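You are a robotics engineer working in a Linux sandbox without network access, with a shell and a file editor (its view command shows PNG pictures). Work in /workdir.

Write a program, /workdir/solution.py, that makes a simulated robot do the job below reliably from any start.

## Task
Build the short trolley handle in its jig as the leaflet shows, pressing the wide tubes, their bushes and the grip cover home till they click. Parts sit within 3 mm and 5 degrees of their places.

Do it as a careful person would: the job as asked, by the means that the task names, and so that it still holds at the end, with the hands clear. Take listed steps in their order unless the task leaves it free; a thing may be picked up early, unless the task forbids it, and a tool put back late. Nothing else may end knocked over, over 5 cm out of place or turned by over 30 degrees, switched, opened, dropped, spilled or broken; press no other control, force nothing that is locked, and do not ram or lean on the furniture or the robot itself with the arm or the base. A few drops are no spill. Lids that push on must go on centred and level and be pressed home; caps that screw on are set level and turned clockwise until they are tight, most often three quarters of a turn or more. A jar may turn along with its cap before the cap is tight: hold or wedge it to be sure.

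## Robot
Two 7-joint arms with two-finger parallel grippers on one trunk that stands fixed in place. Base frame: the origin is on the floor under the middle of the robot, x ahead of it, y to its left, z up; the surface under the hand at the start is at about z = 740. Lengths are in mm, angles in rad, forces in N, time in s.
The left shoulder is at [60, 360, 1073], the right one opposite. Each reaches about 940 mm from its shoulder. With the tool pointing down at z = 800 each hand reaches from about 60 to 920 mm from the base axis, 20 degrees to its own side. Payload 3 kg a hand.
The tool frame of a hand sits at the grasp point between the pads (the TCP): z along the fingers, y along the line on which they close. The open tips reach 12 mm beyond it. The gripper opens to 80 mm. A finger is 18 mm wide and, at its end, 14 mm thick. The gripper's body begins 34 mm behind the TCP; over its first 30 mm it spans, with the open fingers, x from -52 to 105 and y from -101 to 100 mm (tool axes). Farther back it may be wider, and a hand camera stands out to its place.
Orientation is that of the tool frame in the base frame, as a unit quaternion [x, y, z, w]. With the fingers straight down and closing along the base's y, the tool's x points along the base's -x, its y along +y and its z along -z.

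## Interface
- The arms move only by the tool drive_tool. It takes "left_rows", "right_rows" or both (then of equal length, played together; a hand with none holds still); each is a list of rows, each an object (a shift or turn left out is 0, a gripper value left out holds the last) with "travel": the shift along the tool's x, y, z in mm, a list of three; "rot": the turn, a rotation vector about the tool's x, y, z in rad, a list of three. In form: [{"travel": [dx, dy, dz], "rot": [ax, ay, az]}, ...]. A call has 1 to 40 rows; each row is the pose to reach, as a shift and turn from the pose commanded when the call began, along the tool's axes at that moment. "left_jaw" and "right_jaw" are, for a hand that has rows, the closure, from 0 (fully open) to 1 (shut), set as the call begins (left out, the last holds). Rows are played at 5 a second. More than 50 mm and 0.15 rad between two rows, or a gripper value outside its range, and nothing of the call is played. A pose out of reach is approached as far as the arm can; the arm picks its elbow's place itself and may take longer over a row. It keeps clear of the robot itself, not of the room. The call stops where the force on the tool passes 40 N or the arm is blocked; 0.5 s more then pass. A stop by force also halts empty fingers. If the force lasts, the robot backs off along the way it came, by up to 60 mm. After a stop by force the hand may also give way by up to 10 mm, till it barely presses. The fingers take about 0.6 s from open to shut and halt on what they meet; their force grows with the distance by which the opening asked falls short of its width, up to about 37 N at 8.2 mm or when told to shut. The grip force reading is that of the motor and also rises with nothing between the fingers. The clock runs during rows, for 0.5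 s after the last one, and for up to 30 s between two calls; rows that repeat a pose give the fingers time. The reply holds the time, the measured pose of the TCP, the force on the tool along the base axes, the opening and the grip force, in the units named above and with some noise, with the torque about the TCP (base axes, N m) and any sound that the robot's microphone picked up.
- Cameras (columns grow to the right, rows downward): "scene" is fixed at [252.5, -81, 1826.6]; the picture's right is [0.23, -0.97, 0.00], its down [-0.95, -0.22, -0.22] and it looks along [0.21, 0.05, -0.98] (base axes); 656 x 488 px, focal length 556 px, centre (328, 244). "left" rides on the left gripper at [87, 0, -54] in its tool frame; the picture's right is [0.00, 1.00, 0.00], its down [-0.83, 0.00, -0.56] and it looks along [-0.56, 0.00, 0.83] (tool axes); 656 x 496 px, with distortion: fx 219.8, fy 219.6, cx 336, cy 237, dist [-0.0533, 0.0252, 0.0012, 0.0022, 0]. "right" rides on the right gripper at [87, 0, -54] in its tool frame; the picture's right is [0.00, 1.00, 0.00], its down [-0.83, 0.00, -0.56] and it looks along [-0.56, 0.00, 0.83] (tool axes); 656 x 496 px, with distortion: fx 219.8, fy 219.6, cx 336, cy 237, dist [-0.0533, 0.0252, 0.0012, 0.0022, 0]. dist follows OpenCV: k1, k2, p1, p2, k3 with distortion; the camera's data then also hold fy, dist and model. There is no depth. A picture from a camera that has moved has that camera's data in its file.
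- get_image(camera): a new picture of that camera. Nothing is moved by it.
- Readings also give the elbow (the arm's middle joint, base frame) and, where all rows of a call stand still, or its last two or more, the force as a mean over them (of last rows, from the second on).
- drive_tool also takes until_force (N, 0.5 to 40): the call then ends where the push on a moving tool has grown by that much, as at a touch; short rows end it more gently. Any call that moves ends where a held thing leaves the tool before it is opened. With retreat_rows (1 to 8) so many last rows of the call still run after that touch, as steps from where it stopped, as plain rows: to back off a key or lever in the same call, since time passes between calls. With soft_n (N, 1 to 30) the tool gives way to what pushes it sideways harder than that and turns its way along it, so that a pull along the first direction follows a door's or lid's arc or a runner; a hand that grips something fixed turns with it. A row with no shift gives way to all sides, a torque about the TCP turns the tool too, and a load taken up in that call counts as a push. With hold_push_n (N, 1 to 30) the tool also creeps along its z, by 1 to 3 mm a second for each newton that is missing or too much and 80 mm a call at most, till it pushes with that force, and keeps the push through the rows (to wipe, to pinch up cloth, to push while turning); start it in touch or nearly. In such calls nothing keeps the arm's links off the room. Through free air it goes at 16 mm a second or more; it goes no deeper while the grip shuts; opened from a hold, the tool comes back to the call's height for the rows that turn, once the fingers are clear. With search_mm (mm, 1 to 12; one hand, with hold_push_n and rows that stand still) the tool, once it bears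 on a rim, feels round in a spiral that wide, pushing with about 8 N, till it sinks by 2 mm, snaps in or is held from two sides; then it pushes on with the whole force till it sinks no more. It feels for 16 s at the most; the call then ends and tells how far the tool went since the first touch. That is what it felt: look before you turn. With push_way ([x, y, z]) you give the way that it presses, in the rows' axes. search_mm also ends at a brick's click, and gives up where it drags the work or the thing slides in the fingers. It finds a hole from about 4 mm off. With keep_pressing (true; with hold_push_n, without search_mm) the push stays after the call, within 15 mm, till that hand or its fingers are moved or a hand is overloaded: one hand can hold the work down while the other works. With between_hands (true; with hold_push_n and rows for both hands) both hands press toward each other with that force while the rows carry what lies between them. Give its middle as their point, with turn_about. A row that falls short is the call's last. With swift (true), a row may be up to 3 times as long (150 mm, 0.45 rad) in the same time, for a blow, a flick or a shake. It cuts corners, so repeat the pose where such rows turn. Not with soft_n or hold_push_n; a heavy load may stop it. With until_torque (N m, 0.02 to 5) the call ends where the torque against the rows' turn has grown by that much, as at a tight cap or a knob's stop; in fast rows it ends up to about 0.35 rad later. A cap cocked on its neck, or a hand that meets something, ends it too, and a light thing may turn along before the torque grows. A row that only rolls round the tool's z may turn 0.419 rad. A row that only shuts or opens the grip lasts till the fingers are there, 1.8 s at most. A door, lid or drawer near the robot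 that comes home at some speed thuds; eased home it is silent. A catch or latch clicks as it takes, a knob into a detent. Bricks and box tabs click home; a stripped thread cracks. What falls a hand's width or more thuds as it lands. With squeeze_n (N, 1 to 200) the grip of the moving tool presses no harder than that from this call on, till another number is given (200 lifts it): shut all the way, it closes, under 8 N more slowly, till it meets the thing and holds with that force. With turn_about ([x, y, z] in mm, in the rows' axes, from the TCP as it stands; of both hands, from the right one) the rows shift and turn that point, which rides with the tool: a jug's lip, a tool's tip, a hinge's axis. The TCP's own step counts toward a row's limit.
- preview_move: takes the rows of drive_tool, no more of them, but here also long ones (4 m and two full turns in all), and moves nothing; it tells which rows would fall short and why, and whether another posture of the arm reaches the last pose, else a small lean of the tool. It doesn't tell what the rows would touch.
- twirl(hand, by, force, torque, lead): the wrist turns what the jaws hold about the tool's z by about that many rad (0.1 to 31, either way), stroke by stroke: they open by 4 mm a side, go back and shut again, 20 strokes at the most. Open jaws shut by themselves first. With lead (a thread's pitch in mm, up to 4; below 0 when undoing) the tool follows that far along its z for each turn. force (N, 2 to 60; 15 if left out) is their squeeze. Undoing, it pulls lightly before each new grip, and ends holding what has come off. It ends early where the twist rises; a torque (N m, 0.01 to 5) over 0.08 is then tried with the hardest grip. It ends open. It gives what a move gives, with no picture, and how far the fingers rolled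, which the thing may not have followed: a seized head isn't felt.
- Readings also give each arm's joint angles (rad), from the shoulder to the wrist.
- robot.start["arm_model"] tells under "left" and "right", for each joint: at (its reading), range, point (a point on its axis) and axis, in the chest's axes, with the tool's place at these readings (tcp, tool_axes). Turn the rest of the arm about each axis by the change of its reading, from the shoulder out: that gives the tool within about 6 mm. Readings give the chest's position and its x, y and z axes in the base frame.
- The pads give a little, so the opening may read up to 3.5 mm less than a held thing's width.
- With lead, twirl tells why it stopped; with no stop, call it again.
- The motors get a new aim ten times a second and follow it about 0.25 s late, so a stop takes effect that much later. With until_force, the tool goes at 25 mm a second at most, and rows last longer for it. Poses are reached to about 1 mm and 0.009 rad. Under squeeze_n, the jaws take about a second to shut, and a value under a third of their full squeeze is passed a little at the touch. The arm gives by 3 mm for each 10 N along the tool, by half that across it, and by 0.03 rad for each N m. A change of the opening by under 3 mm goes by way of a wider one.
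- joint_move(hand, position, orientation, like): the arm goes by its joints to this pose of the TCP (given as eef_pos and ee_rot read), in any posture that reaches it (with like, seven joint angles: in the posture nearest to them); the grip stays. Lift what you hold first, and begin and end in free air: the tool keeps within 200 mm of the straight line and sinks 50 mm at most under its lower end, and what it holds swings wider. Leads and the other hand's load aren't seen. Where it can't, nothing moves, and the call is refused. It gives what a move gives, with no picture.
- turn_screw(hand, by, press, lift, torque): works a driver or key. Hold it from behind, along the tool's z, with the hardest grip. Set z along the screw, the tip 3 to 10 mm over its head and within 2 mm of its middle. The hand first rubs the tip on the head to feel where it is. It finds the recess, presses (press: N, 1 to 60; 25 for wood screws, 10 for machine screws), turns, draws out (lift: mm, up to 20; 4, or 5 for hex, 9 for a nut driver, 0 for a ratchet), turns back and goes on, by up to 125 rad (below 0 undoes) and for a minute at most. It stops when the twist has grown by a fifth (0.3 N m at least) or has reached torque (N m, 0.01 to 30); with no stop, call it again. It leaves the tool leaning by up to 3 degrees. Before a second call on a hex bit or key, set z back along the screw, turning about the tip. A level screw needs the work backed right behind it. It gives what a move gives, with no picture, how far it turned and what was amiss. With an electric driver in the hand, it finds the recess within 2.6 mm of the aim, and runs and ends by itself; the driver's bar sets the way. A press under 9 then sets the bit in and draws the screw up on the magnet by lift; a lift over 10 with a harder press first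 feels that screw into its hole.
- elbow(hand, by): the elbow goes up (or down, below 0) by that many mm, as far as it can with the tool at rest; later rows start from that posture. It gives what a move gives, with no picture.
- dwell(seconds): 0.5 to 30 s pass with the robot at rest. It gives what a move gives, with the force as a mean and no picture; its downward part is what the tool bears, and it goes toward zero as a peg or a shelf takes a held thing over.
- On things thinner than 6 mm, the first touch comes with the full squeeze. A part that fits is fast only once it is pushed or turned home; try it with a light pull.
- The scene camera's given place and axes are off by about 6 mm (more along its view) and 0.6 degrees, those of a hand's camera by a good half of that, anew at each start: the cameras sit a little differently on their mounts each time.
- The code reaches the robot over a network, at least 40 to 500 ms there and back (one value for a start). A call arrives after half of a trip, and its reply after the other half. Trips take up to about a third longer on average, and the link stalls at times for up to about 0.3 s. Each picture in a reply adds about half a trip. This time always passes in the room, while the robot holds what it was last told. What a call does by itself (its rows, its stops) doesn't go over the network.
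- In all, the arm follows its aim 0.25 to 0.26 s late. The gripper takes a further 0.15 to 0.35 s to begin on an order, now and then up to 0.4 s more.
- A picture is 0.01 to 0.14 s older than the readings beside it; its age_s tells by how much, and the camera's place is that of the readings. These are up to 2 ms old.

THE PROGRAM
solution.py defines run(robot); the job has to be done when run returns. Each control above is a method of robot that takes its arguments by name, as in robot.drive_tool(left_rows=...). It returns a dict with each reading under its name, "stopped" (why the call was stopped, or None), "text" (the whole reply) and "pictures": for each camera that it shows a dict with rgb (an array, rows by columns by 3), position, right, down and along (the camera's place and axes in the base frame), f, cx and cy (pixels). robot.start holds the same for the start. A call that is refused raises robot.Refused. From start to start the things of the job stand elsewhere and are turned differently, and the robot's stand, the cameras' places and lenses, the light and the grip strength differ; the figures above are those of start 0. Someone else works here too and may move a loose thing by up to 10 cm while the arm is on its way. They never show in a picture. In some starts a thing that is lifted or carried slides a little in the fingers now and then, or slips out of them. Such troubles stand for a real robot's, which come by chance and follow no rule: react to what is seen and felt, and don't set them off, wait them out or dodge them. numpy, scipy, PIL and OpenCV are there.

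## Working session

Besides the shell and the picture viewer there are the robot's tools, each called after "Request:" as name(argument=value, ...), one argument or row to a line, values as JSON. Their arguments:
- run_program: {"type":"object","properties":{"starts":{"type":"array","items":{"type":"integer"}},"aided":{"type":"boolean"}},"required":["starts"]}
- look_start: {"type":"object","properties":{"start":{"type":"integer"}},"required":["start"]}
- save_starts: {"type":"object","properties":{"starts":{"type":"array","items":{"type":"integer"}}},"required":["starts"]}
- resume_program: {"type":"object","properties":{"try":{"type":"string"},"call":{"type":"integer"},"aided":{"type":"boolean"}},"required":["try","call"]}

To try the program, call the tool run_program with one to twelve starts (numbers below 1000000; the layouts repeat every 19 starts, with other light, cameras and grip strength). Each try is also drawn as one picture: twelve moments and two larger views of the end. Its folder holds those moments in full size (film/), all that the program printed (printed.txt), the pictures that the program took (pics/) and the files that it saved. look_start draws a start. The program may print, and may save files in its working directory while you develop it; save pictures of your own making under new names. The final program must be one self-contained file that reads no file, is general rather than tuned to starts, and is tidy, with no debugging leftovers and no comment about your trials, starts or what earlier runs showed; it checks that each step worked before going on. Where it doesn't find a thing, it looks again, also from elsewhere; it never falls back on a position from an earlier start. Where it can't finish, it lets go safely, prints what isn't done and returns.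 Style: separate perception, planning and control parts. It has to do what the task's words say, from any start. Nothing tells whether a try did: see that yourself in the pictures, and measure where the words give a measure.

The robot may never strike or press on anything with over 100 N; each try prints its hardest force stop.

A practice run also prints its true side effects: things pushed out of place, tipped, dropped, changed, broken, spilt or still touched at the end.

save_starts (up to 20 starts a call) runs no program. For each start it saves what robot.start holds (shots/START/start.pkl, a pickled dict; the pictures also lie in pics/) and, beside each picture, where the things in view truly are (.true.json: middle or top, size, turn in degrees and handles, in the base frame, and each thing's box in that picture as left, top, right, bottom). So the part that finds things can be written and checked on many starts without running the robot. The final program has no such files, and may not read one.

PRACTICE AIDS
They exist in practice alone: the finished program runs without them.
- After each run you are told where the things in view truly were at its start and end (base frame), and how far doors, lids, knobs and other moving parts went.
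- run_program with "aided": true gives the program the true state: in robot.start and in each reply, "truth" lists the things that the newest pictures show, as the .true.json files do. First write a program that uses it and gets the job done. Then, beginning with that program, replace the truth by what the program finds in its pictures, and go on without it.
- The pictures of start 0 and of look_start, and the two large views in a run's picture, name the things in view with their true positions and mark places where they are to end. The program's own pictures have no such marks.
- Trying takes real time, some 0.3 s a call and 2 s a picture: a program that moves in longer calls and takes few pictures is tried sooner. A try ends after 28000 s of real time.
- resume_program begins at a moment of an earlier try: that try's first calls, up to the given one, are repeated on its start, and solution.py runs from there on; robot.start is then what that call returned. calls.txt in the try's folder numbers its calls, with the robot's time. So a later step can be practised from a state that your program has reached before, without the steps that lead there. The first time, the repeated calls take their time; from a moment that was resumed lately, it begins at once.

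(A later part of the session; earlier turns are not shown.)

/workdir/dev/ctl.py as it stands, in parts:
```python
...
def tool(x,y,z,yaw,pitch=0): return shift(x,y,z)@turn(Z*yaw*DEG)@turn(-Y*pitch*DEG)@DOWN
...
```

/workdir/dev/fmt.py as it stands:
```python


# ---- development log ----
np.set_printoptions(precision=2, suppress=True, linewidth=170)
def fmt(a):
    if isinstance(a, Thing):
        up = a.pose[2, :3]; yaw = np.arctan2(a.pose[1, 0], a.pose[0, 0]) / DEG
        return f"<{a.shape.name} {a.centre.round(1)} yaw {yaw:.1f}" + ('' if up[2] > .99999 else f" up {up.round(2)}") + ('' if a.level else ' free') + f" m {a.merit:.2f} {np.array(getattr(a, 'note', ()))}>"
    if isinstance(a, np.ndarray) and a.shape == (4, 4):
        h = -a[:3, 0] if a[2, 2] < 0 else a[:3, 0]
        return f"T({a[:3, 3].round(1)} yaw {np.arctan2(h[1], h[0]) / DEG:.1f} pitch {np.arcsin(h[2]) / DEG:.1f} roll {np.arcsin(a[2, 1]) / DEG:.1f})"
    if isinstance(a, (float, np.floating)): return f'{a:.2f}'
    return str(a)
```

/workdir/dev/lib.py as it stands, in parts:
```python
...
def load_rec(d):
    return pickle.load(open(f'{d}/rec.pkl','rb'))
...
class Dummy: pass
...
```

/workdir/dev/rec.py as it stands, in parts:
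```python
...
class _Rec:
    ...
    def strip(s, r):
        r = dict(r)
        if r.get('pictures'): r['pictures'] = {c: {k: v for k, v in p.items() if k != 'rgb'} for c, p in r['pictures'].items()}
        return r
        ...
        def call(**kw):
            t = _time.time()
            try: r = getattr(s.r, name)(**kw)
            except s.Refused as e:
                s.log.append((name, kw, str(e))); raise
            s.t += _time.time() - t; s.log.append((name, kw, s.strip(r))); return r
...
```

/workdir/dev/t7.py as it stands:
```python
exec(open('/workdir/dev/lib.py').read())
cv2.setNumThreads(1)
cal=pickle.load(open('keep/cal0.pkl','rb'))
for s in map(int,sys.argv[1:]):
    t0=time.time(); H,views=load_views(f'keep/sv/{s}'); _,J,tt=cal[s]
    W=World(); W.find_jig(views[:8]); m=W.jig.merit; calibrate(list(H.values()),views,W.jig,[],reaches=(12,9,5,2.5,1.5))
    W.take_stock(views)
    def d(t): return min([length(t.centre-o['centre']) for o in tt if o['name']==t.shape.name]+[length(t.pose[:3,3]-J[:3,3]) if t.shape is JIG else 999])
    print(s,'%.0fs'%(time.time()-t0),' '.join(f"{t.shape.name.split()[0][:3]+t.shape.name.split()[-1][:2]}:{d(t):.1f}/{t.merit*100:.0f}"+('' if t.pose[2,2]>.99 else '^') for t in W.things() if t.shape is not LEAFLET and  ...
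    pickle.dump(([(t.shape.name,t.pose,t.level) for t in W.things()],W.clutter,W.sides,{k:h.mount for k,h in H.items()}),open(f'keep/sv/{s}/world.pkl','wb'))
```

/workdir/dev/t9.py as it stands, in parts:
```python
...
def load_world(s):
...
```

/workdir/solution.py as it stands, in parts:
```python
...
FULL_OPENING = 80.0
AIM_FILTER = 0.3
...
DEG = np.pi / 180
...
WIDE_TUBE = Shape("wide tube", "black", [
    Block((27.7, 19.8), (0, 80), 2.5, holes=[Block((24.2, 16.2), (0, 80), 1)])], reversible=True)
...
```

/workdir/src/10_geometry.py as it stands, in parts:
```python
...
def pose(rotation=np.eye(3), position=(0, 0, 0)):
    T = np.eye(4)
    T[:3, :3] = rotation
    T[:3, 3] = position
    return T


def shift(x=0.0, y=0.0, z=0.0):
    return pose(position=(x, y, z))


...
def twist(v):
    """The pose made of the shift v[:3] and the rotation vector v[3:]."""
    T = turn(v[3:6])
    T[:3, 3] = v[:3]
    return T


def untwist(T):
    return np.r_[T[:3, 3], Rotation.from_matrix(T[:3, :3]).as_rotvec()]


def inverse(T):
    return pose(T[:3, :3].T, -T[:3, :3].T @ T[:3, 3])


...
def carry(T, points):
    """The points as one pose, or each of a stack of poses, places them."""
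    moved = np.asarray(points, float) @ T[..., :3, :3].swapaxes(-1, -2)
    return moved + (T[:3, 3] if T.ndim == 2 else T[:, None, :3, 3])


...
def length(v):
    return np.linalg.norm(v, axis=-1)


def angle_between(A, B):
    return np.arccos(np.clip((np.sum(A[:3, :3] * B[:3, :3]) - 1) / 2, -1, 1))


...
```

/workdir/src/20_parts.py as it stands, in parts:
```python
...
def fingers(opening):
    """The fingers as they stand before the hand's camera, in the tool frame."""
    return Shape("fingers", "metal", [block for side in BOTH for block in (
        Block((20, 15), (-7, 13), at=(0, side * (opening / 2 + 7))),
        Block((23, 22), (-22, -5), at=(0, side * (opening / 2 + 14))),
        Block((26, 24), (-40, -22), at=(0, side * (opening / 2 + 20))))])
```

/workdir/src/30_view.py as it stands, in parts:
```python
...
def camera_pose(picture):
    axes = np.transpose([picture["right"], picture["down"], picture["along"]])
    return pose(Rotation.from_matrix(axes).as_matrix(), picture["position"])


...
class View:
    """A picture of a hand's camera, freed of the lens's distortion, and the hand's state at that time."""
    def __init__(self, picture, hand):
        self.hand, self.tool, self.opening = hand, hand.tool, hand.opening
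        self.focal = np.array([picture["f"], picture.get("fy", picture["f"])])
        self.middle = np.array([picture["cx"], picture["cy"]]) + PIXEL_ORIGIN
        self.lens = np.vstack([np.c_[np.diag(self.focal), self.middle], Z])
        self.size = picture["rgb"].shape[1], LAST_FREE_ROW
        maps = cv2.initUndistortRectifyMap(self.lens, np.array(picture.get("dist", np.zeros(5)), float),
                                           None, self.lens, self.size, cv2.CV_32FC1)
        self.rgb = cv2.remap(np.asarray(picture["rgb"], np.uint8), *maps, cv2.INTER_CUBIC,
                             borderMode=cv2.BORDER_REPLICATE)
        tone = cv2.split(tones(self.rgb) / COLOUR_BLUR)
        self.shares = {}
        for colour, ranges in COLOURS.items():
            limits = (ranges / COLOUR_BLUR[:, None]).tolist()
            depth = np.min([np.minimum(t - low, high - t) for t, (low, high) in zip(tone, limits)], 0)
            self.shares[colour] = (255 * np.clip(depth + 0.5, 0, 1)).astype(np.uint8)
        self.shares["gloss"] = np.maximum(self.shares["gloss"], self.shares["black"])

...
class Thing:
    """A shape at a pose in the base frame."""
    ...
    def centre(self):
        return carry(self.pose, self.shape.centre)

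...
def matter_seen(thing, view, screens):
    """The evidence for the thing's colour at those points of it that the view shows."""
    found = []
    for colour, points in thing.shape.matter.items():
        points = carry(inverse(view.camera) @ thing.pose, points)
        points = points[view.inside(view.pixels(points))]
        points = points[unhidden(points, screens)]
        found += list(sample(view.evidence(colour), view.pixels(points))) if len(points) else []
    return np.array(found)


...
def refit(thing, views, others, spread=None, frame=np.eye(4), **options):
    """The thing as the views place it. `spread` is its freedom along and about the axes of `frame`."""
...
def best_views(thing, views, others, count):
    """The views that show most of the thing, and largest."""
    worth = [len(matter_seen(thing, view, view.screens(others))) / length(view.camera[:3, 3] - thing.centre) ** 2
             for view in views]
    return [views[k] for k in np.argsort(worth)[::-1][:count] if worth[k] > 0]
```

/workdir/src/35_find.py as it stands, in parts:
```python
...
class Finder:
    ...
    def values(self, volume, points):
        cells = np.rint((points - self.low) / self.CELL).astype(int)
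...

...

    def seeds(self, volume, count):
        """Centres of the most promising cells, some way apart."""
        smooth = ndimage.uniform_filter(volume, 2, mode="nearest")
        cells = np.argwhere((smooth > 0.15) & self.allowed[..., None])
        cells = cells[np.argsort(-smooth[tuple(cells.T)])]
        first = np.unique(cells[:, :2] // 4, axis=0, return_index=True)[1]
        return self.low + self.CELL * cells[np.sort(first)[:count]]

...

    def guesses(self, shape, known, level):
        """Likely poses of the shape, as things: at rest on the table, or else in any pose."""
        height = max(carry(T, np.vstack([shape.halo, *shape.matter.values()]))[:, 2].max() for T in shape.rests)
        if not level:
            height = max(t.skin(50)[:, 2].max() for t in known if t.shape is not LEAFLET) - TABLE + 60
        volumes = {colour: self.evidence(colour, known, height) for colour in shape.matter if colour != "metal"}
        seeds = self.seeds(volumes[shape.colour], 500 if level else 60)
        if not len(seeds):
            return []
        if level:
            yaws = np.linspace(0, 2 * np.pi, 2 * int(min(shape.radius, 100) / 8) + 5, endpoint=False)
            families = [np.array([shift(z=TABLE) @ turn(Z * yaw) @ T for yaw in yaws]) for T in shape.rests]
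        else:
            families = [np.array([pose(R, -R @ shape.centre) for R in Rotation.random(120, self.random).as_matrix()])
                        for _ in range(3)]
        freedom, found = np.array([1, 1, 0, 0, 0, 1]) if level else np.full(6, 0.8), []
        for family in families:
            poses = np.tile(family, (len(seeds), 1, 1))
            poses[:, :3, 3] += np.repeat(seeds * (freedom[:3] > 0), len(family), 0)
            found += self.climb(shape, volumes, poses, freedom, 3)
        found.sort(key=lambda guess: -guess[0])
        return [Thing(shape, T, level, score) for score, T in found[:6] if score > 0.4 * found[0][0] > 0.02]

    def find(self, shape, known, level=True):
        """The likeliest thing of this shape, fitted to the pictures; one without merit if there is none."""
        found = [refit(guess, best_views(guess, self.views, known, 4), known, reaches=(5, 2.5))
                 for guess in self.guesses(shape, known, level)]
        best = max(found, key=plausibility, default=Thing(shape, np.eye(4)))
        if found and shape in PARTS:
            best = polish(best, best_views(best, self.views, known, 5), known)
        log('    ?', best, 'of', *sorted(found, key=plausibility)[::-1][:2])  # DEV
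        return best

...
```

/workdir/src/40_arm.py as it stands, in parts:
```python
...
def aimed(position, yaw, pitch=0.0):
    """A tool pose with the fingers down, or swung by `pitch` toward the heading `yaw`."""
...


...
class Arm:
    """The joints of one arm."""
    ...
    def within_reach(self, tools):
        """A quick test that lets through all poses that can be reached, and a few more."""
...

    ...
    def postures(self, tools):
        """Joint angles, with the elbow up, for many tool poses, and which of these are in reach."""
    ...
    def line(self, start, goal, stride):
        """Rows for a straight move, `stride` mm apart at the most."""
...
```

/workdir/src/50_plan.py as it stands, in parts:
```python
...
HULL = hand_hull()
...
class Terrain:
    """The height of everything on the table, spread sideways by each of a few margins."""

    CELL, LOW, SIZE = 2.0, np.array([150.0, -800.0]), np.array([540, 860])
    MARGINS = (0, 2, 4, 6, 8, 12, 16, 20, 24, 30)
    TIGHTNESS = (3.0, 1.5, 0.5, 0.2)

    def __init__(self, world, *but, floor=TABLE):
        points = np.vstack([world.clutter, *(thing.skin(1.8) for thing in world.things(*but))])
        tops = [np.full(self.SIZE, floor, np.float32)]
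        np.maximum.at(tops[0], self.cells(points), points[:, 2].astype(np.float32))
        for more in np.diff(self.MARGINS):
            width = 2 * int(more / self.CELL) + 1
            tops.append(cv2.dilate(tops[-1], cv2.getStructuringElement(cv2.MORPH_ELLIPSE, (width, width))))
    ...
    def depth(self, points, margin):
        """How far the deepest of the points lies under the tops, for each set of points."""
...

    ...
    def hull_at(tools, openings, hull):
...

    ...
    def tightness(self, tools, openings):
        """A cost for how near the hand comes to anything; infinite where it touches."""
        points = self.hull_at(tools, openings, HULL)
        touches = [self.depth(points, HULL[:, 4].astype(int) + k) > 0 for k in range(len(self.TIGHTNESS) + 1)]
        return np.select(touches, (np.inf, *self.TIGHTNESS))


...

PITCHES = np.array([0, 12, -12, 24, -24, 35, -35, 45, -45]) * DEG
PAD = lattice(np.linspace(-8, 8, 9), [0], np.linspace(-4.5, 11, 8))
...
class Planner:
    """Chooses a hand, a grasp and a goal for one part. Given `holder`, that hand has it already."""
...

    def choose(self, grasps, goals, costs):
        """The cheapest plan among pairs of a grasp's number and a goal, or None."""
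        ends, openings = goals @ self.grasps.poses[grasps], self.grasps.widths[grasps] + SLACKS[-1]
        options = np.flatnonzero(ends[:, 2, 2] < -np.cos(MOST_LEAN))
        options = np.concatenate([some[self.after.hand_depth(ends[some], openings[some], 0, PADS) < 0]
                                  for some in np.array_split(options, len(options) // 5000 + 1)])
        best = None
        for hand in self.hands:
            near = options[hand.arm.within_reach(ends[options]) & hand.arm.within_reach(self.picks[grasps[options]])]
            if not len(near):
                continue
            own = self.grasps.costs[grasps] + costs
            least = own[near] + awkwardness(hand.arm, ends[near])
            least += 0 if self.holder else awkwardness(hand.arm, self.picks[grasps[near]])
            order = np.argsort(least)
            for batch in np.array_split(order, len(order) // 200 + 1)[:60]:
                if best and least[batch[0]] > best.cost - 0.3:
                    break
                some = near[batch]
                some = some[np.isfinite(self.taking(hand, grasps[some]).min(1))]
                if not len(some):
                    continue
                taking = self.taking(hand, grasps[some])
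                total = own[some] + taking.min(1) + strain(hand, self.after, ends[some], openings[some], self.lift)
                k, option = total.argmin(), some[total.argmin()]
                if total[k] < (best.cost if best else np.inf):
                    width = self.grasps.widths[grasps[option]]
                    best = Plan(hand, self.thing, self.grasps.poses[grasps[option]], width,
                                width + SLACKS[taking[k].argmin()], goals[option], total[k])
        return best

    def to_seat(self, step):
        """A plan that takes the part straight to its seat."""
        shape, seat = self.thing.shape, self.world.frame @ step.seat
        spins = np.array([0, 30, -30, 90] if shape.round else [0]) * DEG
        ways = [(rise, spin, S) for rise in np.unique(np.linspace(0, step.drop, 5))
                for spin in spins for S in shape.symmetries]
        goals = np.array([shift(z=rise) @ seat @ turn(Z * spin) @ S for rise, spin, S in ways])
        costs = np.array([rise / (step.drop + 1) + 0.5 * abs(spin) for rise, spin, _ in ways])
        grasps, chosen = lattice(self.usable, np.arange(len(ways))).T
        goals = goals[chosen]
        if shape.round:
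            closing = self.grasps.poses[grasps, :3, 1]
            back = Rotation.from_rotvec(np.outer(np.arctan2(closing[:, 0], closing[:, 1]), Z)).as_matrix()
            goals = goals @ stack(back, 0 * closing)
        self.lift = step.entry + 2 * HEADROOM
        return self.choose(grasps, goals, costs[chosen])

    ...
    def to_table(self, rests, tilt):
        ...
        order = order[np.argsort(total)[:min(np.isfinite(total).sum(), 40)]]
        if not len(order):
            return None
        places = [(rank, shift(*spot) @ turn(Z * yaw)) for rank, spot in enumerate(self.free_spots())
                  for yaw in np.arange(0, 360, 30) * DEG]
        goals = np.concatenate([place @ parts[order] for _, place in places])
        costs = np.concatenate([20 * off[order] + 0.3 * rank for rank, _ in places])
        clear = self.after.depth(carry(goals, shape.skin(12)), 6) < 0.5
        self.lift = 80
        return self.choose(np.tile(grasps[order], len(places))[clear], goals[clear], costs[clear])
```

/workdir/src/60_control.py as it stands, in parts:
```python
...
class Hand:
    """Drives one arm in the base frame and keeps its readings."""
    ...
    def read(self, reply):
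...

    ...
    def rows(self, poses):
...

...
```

View /workdir/pics/m.png

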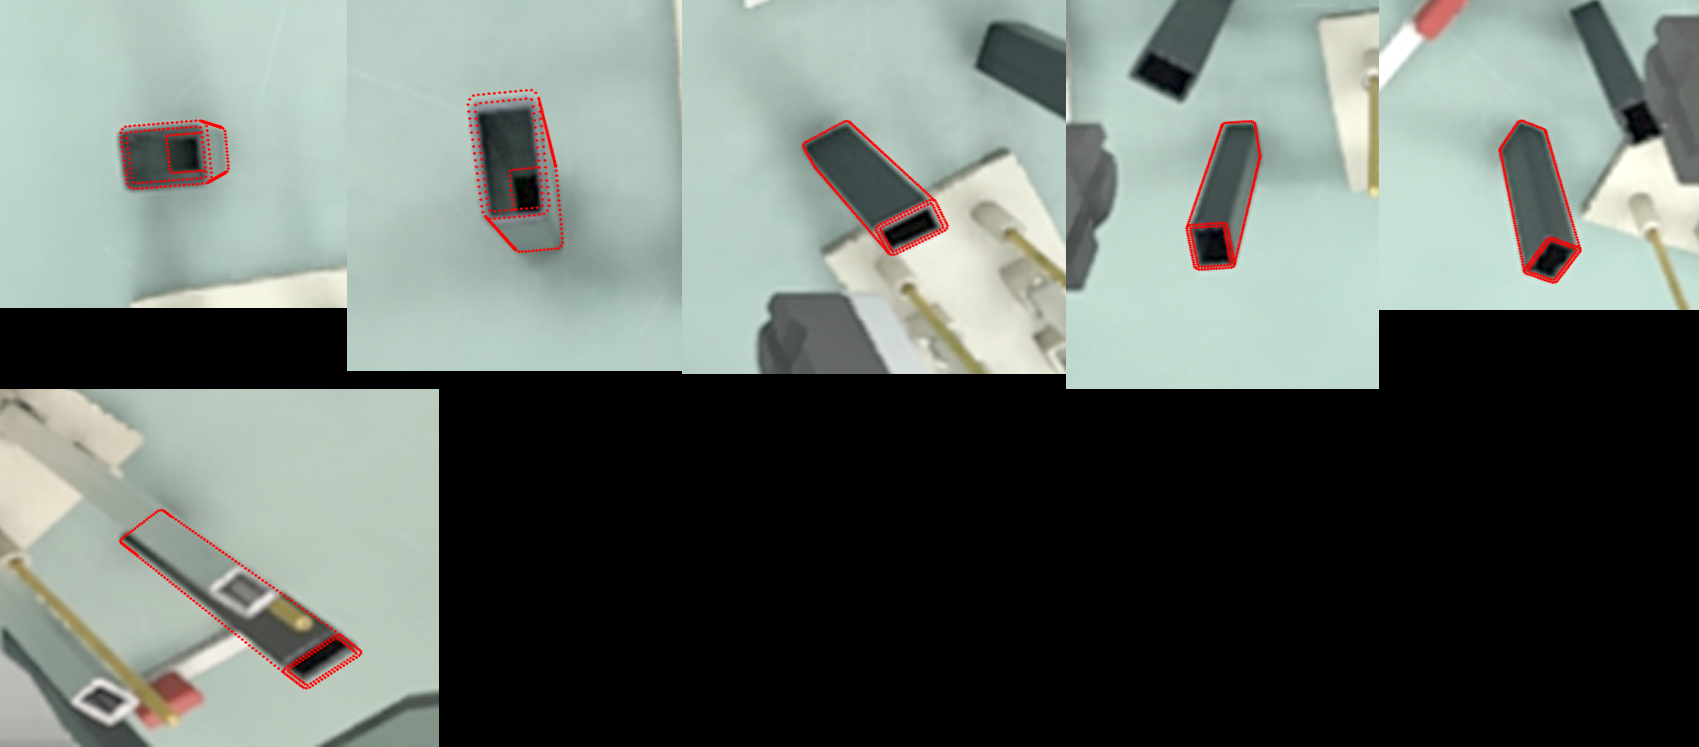

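```bash
cd /workdir; python - <<'E'
s=open('src/35_find.py').read()
s=s.replace('''    def seeds(self, volume, count):
        """Centres of the most promising cells, some way apart."""
        smooth = ndimage.uniform_filter(volume, 2, mode="nearest")
        cells = np.argwhere((smooth > 0.15) & self.allowed[..., None])
''','''    def seeds(self, volume, count, rejected):
        """Centres of the most promising cells, some way apart and away from the rejected guesses."""
        smooth = ndimage.uniform_filter(volume, 2, mode="nearest")
        untried = np.all([self.allowed, *(length(self.places - guess.centre[:2]) > 55 for guess in rejected)], 0)
        cells = np.argwhere((smooth > 0.15) & untried[..., None])
''')
s=s.replace("def guesses(self, shape, known, level):","def guesses(self, shape, known, level, rejected=()):").replace("500 if level else 60)","500 if level else 60, rejected)")
s=s.replace('''        found = [refit(guess, best_views(guess, self.views, known, 4), known, reaches=(5, 2.5))
                 for guess in self.guesses(shape, known, level)]
        best = max(found, key=plausibility, default=Thing(shape, np.eye(4)))
''','''        found = []
        for _ in range(3):
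            found += [refit(guess, best_views(guess, self.views, known, 4), known, reaches=(5, 2.5))
                      for guess in self.guesses(shape, known, level, found)]
            best = max(found, key=plausibility, default=Thing(shape, np.eye(4)))
            if not found or best.merit > LIKELY:
                break
''')
open('src/35_find.py','w').write(s)
E
python dev/t7.py 8; cat > /tmp/q.py <<'E'
__name__='x'
exec(open('/workdir/dev/t9.py').read())
W,hands=load_world(11)
print(hands[1].arm.limits, hands[1].arm.easy_yaw/DEG, hands[0].arm.easy_yaw/DEG, hands[1].arm.pivots, hands[1].arm.axes, hands[1].arm.rest, sep='\n')
t=[t for t in W.loose if t.shape is WIDE_TUBE and t.centre[0]<860][0]
W.loose=[o for o in W.loose if o is t or o.shape is not WIDE_TUBE]
P=Planner(W,hands,t); u=P.usable; picks=P.picks[u]
tight=P.before.tightness(picks,P.grasps.widths[u]+9)
h=hands[1]; q,ok=h.arm.postures(picks); _,ok2=h.arm.postures(shift(z=130)@picks); wr=h.arm.within_reach(picks)
import collections
d=collections.defaultdict(list)
for k,T in enumerate(picks): d[fmt(T).split(']')[1]].append(k)
for key,ks in d.items(): print(key,len(ks),np.isfinite(tight[ks]).sum(),ok[ks].sum(),ok2[ks].sum(),wr[ks].sum(),q[ks[0]])
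E
python /tmp/q.py
```

```text
8 25s   4203
[[-2.86 -1.73 -2.86  0.1  -2.86 -0.58 -3.65]
 [ 2.86  1.73  2.86  3.04  2.86  3.12  2.08]]
45.728006634662236
-44.338865142059966
[[  60.03 -360.11 1072.9 ]
 [  60.03 -360.11 1072.9 ]
 [ 124.03 -351.52 1382.2 ]
 [ 202.83 -334.04 1365.4 ]
 [ 574.45 -251.11 1269.  ]
 [ 574.45 -251.11 1269.  ]
 [ 660.25 -231.53 1162.  ]]
[[ 0.    0.    1.  ]
 [-0.13  0.99  0.  ]
 [ 0.2   0.03  0.98]
 [-0.21  0.98  0.02]
 [ 0.87  0.2  -0.44]
 [-0.22  0.98  0.  ]
 [ 0.   -0.   -1.  ]]
[ 0.13  0.21  0.08  1.83 -0.02  1.11  0.22]
 yaw 99.4 pitch -0.0 roll 0.0) 296 0 0 0 0 [ 0.31  1.42  0.06  0.56 -0.07  1.13 -1.39]
 yaw 99.4 pitch -12.0 roll 0.0) 293 0 0 0 0 [ 0.5   1.42 -0.37  0.56  0.18  1.15 -1.37]
 yaw 99.4 pitch 12.0 roll 0.0) 293 0 0 0 67 [ 0.22  1.43  0.21  0.56  0.    1.11 -1.49]
 yaw 99.4 pitch -24.0 roll 0.0) 263 0 0 0 0 [ 0.6   1.44 -0.55  0.56  0.15  1.19 -1.3 ]
 yaw 99.4 pitch 24.0 roll 0.0) 263 0 0 0 126 [ 0.11  1.47  0.42  0.56  0.    1.11 -1.58]
 yaw 99.4 pitch -35.0 roll 0.0) 264 0 0 0 0 [ 0.62  1.44 -0.48  0.56 -0.11  1.23 -1.2 ]
 yaw 99.4 pitch 35.0 roll 0.0) 264 0 0 0 83 [ 0.02  1.52  0.61  0.56  0.    1.12 -1.66]
 yaw 99.4 pitch -45.0 roll 0.0) 250 0 0 0 0 [ 0.68  1.47 -0.55  0.56 -0.2   1.27 -1.15]
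 yaw 99.4 pitch 45.0 roll 0.0) 250 0 0 0 0 [-0.03  1.53  0.62  0.56  0.18  1.12 -1.77]
 yaw -80.6 pitch -0.0 roll 0.0) 296 0 0 0 0 [ 0.31  1.42  0.06  0.56 -0.07  1.13  1.75]
 yaw -80.6 pitch -12.0 roll 0.0) 293 0 0 0 67 [0.22 1.43 0.21 0.56 0.   1.11 1.65]
 yaw -80.6 pitch 12.0 roll 0.0) 293 0 0 0 0 [ 0.5   1.42 -0.37  0.56  0.18  1.15  1.77]
 yaw -80.6 pitch -24.0 roll 0.0) 263 0 0 0 126 [0.11 1.47 0.42 0.56 0.   1.11 1.56]
 yaw -80.6 pitch 24.0 roll 0.0) 263 0 0 0 0 [ 0.6   1.44 -0.55  0.56  0.15  1.19  1.84]
 yaw -80.6 pitch -35.0 roll 0.0) 264 0 0 0 83 [0.02 1.52 0.61 0.56 0.   1.12 1.48]
 yaw -80.6 pitch 35.0 roll 0.0) 264 0 0 0 0 [ 0.58  1.43 -0.37  0.56 -0.23  1.24  1.97]
 yaw -80.6 pitch -45.0 roll 0.0) 250 0 0 0 0 [-0.03  1.53  0.62  0.56  0.17  1.12  1.37]
 yaw -80.6 pitch 45.0 roll 0.0) 250 0 0 0 0 [ 0.71  1.49 -0.63  0.56 -0.1   1.27  1.96]
 yaw -170.6 pitch -0.0 roll 0.0) 402 120 29 56 121 [ 0.36  1.4  -0.16  0.56  0.17  1.09 -3.03]
 yaw -170.6 pitch -12.0 roll 0.0) 370 21 370 370 370 [ 0.3   1.39  0.05  0.66 -0.1   0.88 -2.95]
 yaw -170.6 pitch 12.0 roll 0.0) 370 158 0 0 0 [ 0.27  1.36  0.1   0.56 -0.08  1.24 -2.99]
 yaw -170.6 pitch -24.0 roll 0.0) 370 0 370 370 370 [ 0.31  1.22  0.    1.07 -0.15  0.44 -2.87]
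 yaw -170.6 pitch 24.0 roll 0.0) 370 153 0 0 0 [ 0.27  1.35  0.09  0.56 -0.04  1.39 -3.  ]
 yaw -170.6 pitch -35.0 roll 0.0) 370 0 370 370 370 [ 0.36  1.2  -0.09  1.21 -0.19  0.13 -2.77]
 yaw -170.6 pitch 35.0 roll 0.0) 370 155 0 0 0 [ 0.25  1.32  0.14  0.56 -0.05  1.49 -2.99]
 yaw -170.6 pitch -45.0 roll 0.0) 349 0 349 349 349 [ 0.46  1.24 -0.25  1.26 -0.19 -0.12 -2.64]
 yaw -170.6 pitch 45.0 roll 0.0) 349 125 0 0 0 [ 0.24  1.31  0.15  0.56 -0.05  1.6  -2.99]
 yaw 9.4 pitch -0.0 roll 0.0) 402 8 31 59 121 [ 0.36  1.4  -0.16  0.56  0.17  1.09  0.11]
 yaw 9.4 pitch -12.0 roll 0.0) 370 55 0 0 0 [ 0.27  1.36  0.1   0.56 -0.08  1.24  0.15]
 yaw 9.4 pitch 12.0 roll 0.0) 370 0 370 370 370 [ 0.3   1.39  0.05  0.67 -0.1   0.88  0.19]
 yaw 9.4 pitch -24.0 roll 0.0) 370 131 0 0 0 [ 0.27  1.35  0.09  0.56 -0.04  1.39  0.14]
 yaw 9.4 pitch 24.0 roll 0.0) 370 0 370 370 370 [ 0.31  1.22  0.    1.07 -0.15  0.44  0.27]
 yaw 9.4 pitch -35.0 roll 0.0) 370 155 0 0 0 [ 0.25  1.32  0.13  0.56 -0.05  1.5   0.15]
 yaw 9.4 pitch 35.0 roll 0.0) 370 0 370 370 370 [ 0.36  1.2  -0.09  1.21 -0.19  0.13  0.37]
 yaw 9.4 pitch -45.0 roll 0.0) 349 181 0 0 0 [ 0.24  1.31  0.16  0.56 -0.05  1.6   0.15]
 yaw 9.4 pitch 45.0 roll 0.0) 349 0 349 349 349 [ 0.46  1.24 -0.25  1.26 -0.19 -0.12  0.5 ]
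```

```bash
cd /workdir; df -h . | tail -1; du -sh runs keep; ls runs/016_start10/pics | head -12; ls runs/016_start10/pics | wc -l; head -8 runs/016_start10/calls.txt | cut -c1-200; python - <<'E'
exec(open('/workdir/dev/lib.py').read())
rec=load_rec('keep/sv/10')
print([ (n, list(r)[:30]) for n,k,r in rec if n=='get_image'][0]); r=[r for n,k,r in rec if n=='get_image'][0]; print(r['pictures'], r['text'][:600])
print([r for n,k,r in rec if n=='drive_tool'][1]['text'])
rb=Dummy(); rb.start=rec[0][2]; H={s:Hand(rb,s) for s in('left','right')}
for n,kw,r in rec:
    if 'left_eef_pos' in r:
        for h in H.values(): h.read(r)
        last=kw
    if n=='get_image' and kw['camera'] in H:
        h=H[kw['camera']]; T=camera_pose(r['pictures'][h.side])@inverse(h.mount); d=untwist(inverse(h.tool)@T); rows=last.get(h.side+'_rows',[0,1]); print(h.side,d[:3],d[3:]/DEG, len(rows), rows[-1]==rows[-2] if len(rows)>1 else None)
E
```

```text
/dev/vda        252G  2.7G   79G   4% /
594M	runs
364M	keep
000_left.json
000_left.png
000_right.json
000_right.png
000_scene.json
000_scene.png
006_left.json
006_left.png
010_left.json
010_left.png
014_left.json
014_left.png
38
1 2.0 s drive_tool
2 5.3 s drive_tool
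3 7.1 s drive_tool
4 8.2 s drive_tool
5 8.6 s get_image
6 11.2 s drive_tool
7 12.2 s drive_tool
8 12.6 s get_image
('get_image', ['stopped', 'text', 'taken', 'truth', 'pictures'])
{'left': {'position': array([ 410.3,  595.5, 1073.1]), 'right': array([ 0.5 ,  0.87, -0.  ]), 'down': array([ 0.82, -0.47,  0.33]), 'along': array([ 0.28, -0.16, -0.94]), 'f': 219.8, 'cx': 336.0, 'cy': 237.0, 'fy': 219.6, 'dist': array([-0.05,  0.03,  0.  ,  0.  ,  0.  ]), 'model': 'radial', 'age_s': 0.029}} taken
clock: 5.3
left_eef_pos: [359.8, 519.0, 1040.1]
left_ee_rot: [0.0, 1.0, -0.001, 0.001]
left_ft_force: [-0.3, -0.3, 0.2]
left_torque: [-0.01, 0.0, 0.0]
left_grip_width: 79.7
left_grasp_force: 0.0
left_joint angles: [-0.157, -0.661, -0.325, 2.744, -0.227, 1.044, -0.302]
left_elbow: [-72.8, 368.5, 1371.9]
right_eef_pos: [362.7, -519.8, 1039.3]
right_ee_rot: [0.0, 1.0, 0.0, 0.0]
right_ft_force: [-0.5, 0.1, 0.7]
right_torque: [0.01, 0.02, -0.04]
right_grip_width: 79.9
right_grasp_force: 0.1
right_joint angles: [-0.614, -0.621, 0.124, 2.742, 0.086, 1.019, -0.557]
right_elbow: [-29.9, -282.1, 1377.9]
left joints allow a turn about the tool's z of: [4.014, -3.491]
chest position: [0.2, 0.1, 1072.9]
chest axes: [[1.0, 0.0002, 0.0], [-0.0002, 1.0, 0.0], [0.0, 0.0, 1.0]]
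left [ 0.59  0.32 -0.11] [-0.05 -0.    0.  ] 1 None
left [ 1.05  0.25 -0.2 ] [-0.04 -0.07 -0.03] 1 None
left [ 0.12 -0.03 -0.3 ] [ 0.02 -0.02 -0.06] 1 None
left [ 1.22  0.24 -0.26] [ 0.04  0.01 -0.08] 1 None
left [1.23 0.02 0.4 ] [-0.09 -0.02 -0.03] 1 None
left [ 1.41 -0.76 -0.  ] [-0.09 -0.01 -0.02] 1 None
left [ 0.46  0.37 -0.31] [ 0.01  0.01 -0.02] 1 None
left [-0.1   0.08 -0.31] [ 0.04 -0.07 -0.06] 1 None
right [-0.09  0.25  0.03] [-0.08 -0.04 -0.05] 1 None
right [-0.55  0.08 -0.2 ] [ 0.05  0.09 -0.05] 1 None
right [ 0.06  0.47 -0.15] [ 0.05 -0.02  0.01] 1 None
right [-0.94  0.28 -0.09] [ 0.02  0.09 -0.02] 1 None
right [-1.11 -0.26 -0.3 ] [ 0.06 -0.01 -0.06] 1 None
right [-1.01 -0.69  0.09] [0.02 0.01 0.01] 1 None
right [-0.75  0.33  0.17] [ 0.04  0.07 -0.08] 1 None
right [-0.12  0.17 -0.  ] [ 0.03 -0.    0.04] 1 None
```

```bash
cd /workdir; python - <<'E'
s=open('src/30_view.py').read()
s=s.replace('''        self.hand, self.tool, self.opening = hand, hand.tool, hand.opening
''','''        self.hand, self.opening = hand, hand.opening
        self.tool = camera_pose(picture) @ inverse(hand.given_mount)
''')
open('src/30_view.py','w').write(s)

s=open('src/50_plan.py').read()
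s=s.replace('''        points = self.hull_at(tools, openings, HULL)
        touches = [self.depth(points, HULL[:, 4].astype(int) + k) > 0 for k in range(len(self.TIGHTNESS) + 1)]
        return np.select(touches, (np.inf, *self.TIGHTNESS))
''','''        points, costs = self.hull_at(tools, openings, HULL), np.zeros(len(tools))
        for margin, cost in enumerate(self.TIGHTNESS):
            free = np.flatnonzero(costs == 0)
            costs[free[self.depth(points[free], HULL[:, 4].astype(int) + margin) > 0]] = cost
        return costs
''').replace("TIGHTNESS = (3.0,","TIGHTNESS = (np.inf, 3.0,")
s=s.replace("PITCHES = np.array([0, 12, -12,","PITCHES = np.array([0, 6, -6, 13, -13,")
s=s.replace("len(order) // 200 + 1)[:60]:","len(order) // 200 + 1):")
s=s.replace("def choose(self, grasps, goals, costs):","def choose(self, grasps, goals, costs, lift):").replace("openings[some], self.lift)","openings[some], lift)")
s=s.replace('''        self.lift = step.entry + 2 * HEADROOM
        return self.choose(grasps, goals, costs[chosen])''','''        return self.choose(grasps, goals, costs[chosen], step.entry + 2 * HEADROOM)''')
s=s.replace('''        self.lift = 80
        return self.choose(np.tile(grasps[order], len(places))[clear], goals[clear], costs[clear])''','''        return self.choose(np.tile(grasps[order], len(places))[clear], goals[clear], costs[clear], 80)''')
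open('src/50_plan.py','w').write(s)
E
cat > src/60_control.py <<'E'


# ======================================================================
# Control: one hand
# ======================================================================

class Trouble(Exception):
    """A step did not go as planned."""


class Hand:
    """Drives one arm in the base frame and keeps its readings."""

    def __init__(self, robot, side):
        self.robot, self.side, self.arm = robot, side, Arm(robot.start, side)
        self.other = None
        self.load, self.grasp, self.width = None, None, 0.0     # the held shape, the tool's pose in its frame
        self.drops = []                                         # places at which a load has left the fingers
        self.clicks = 0
        self.read(robot.start)
        self.aim = self.tool                                    # the pose last commanded, as far as known
        self.mount = self.given_mount = inverse(self.tool) @ camera_pose(robot.start["pictures"][side])
        self.home = aimed((360, 520 * self.arm.outward, 1040), 0)

    def read(self, reply):
        own = {key[len(self.side) + 1:]: value for key, value in reply.items() if key.startswith(self.side)}
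        self.tool = pose(Rotation.from_quat(own["ee_rot"]).as_matrix(), own["eef_pos"])
        self.force = np.array(own.get("mean force", own["ft_force"]))
        self.opening = own["grip_width"]
        if self.load and self.opening < 0.4 * self.width:
            self.drops.append(self.held()[0].centre)
            self.load = None

    def held(self):
        """The part in the fingers, if any, as a list."""
        return [Thing(self.load, self.tool @ inverse(self.grasp), False)] if self.load else []

    def drive(self, poses, opening=None, **options):
        """Plays the poses as one call. True if a touch ended it."""
        steps = [untwist(inverse(self.aim) @ T) for T in poses]
        options[f"{self.side}_rows"] = [{"travel": s[:3].tolist(), "rot": s[3:].tolist()} for s in steps]
        if opening is not None:
            options[f"{self.side}_jaw"] = float(np.clip(1 - opening / FULL_OPENING, 0, 1))
        loads, reply = (self.load, self.other.load), self.robot.drive_tool(**options)
        self.read(reply)
        self.other.read(reply)
        self.clicks += any(sound in str(reply.get("heard")) for sound in ("snap", "click"))
        stop = reply["stopped"] or ""
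        short = any("out of reach" in key for key in reply) and length(self.tool[:3, 3] - poses[-1][:3, 3]) > 4
        self.aim = poses[-1]
        if stop or short or "soft_n" in options:
            same = angle_between(self.aim, self.tool) < 0.7 * DEG
            self.aim = pose((self.aim if same else self.tool)[:3, :3], self.tool[:3, 3])
        elif length(self.force) < 3.5:
            self.trust_reading(AIM_FILTER)
        trace(self, poses, options, reply)  # DEV
        if loads != (self.load, self.other.load):
            raise Trouble("the part slipped out of the fingers")
        if stop and "as much as was asked" not in stop:
            raise Trouble(stop)
        if short and not stop:
            raise Trouble("a pose was out of reach")
        return bool(stop)

    def trust_reading(self, share):
        self.aim = self.aim @ twist(share * untwist(inverse(self.aim) @ self.tool))

    def follow(self, poses, **options):
        """Plays any number of poses. True if a touch ended the move."""
        poses = list(poses)
        while poses:
            count = next((k for k, T in enumerate(poses[:40]) if angle_between(self.aim, T) > 2.2), 40)
            if self.drive(poses[:count], **options):
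                return True
            poses = poses[count:]
        return False

    def move(self, goal, stride=40.0, **options):
        return self.follow(self.arm.line(self.aim, goal, stride), **options)

    def travel(self, corners, **options):
        """Goes along straight lines through the corners, and comes to rest at each."""
        stride = 30 if self.load else 42
        self.follow([row for start, corner in zip([self.aim, *corners], corners)
                     for row in (*self.arm.line(start, corner, stride), corner)], **options)

    def settle(self, goal, points=np.zeros((1, 3))):
        """Goes to a near goal, and corrects till these points of the tool frame are where they should be."""
        self.follow([*self.arm.line(self.aim, goal, 15), goal])
        for tolerance in (0.35, 0.4, 0.45, 0.5, 0.6, 0.7):
            if length((carry(self.tool, points) - carry(goal, points)) * [1, 1, 0.4]).max() < tolerance:
                break
            self.trust_reading(0.5)
            self.drive([goal])

    def grip(self, shape, grasp, width):
        """Shuts the fingers. True if they hold something of the expected width."""
        self.drive([self.aim], opening=0)
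        if abs(self.opening - width + 0.8) < 2.2:
            self.load, self.grasp, self.width = shape, grasp, width
        return self.load is not None

    def release(self, opening):
        self.load = None
        self.drive([self.aim], opening=opening)

    def look(self):
        return View(self.robot.get_image(camera=self.side)["pictures"][self.side], self)
E
python - <<'E'
exec(open('/workdir/dev/lib.py').read())
import glob
for f in sorted(glob.glob('runs/*/printed.txt'))[:20]:
    for l in open(f):
        if 'mean' in l or 'heard' in l or 'left the' in l or 'out of reach' in l: print(f[5:16],l.strip()[:330])
E
```

```text
008_start3/ 30 l          [480.9 349.3 947.3] e [ 0.93 -0.55 67.3 ] [-0.07  0.   -0.03] F [ 2.1  0.3 -1.7] [0.03, 0.12, -0.01] w 80.0 0.1 stopped in row 2 (right hand): the held thing left the tool; the commanded pose is now the measured one {'stopped in row 2 (right hand)': 'the held thing left the tool; the commanded pose is now the measu
008_start3/ 89 r push     [535.9 -68.5 825.5] e [  0.5   0.8 -20.9] [ 0.08 -0.24  0.16] F [-7.  -1.6 23.9] [-0.01, 0.11, 0.0] w 19.8 28.7  {'heard': 'snap'}
008_start3/ 107 r touch    [535.8  69.8 861.4] e [ 0.8 -0.2  4.4] [0.   0.16 0.16] F [-0.9 -1.7 -0.9] [-0.11, 0.0, 0.02] w 21.1 29.3 stopped in row 8 (right hand): the force on the tool changed by as much as was asked; the commanded pose now lies on the row's line, as far along as the tool got {'heard': 'snap', 'stopped in row 8 (right hand
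008_start3/ 144 r press    [534.2 -70.1 861. ] e [-0.71  0.17  0.07] [-0.12  0.16  0.02] F [0.1 0.1 3.9] [-0.11, 0.08, -0.01] w 21.4 29.4  {'heard': 'snap'}
009_start3/ 136 r touch    [535.5  70.  831. ] e [0.5 0.  6. ] [-0.16  0.   -0.  ] F [ 0.1 -0.9  0. ] [0.01, 0.04, 0.01] w 19.4 29.3 in row 13 (right hand): the force on the tool changed by as mu {'heard': 'snap', 'stopped in row 13 (right hand)': "the force on the tool changed by as much as was asked; the commanded pose now lies on the row
009_start3/ 163 r touch    [534.9  70.  860.8] e [-0.1  0.   8.8] [-0.16  0.   -0.  ] F [-0.5 -0.2  1.4] [0.04, -0.02, 0.0] w 21.2 28.8 in row 11 (right hand): the force on the tool changed by as mu {'heard': 'snap', 'stopped in row 11 (right hand)': "the force on the tool changed by as much as was asked; the commanded pose now lies on the 
009_start3/ 180 r touch    [535.6 -69.  862.3] e [ 0.6  1.  10.3] [ 0.08 -0.24  0.16] F [-0.7 -1.2  1.1] [0.05, 0.0, 0.0] w 21.2 29.0 in row 9 (right hand): the force on the tool changed by as muc {'heard': 'snap', 'stopped in row 9 (right hand)': "the force on the tool changed by as much as was asked; the commanded pose now lies on the row
010_start3/ 269 l lifted   [566.9 244.5 978.3] e [-0.1 -1.5 -1.7] [-0.41 -0.08  0.3 ] F [-0.1  0.1 -0.4] [0.0, 0.01, 0.01] w 0.1 21.1 in row 5 (left hand): the held thing left the tool; the comman {'stops so far': '6, the hardest at 44 N'}
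011_start0/ 100 r touch    [535.7  71.  868.7] e [ 0.7  1.  16.7] [0.08 0.08 0.08] F [-1.1 -1.3 -0.7] [-0.04, 0.02, -0.04] w 21.0 37.2 ): the force on the tool changed {'heard': 'snap'}
011_start0/ 127 r touch    [535.5 -70.  861.2] e [0.5 0.  9.2] [0.   0.16 0.16] F [ 0.3 -2.9  0.9] [-0.04, -0.01, 0.02] w 21.3 37.2 ): the force on the tool changed {'heard': 'snap'}
011_start0/ 215 l touch    [535.    0.5 861.9] e [0.  0.5 6.9] [ 0.16  0.16 -0.16] F [0.7 0.  1. ] [-0.03, -0.05, -0.01] w 39.4 37.3 : the force on the tool changed  {'heard': 'snap'}
012_start0/ left_mean force: [0.08, -0.01, -0.27]
012_start0/ right_mean force: [-0.24, -0.06, -0.28]
013_start0/ 448 l press    [535.3   1.1 919.4] e [-0.3   0.2   0.63] [ 0.14  0.06 -0.08] F [1.  0.3 2.3] [0.09, 0.04, 0.03] w 33.2 36.9  {'heard': 'snap'}
014_start0/ 253 r lifted   [511.   29.9 796.9] e [  67.   255.9 -203.1] [ 0.13  0.12 86.75] F [-0.6  0.6 -0.6] [-0.03, -0.04, 0.05] w 0.2 28.0  {'right hand out of reach, approached as far as the arm can': 'row 1 (row 1: the arm would meet the other arm; short by 41.0 mm and 0.052 rad)'}
```

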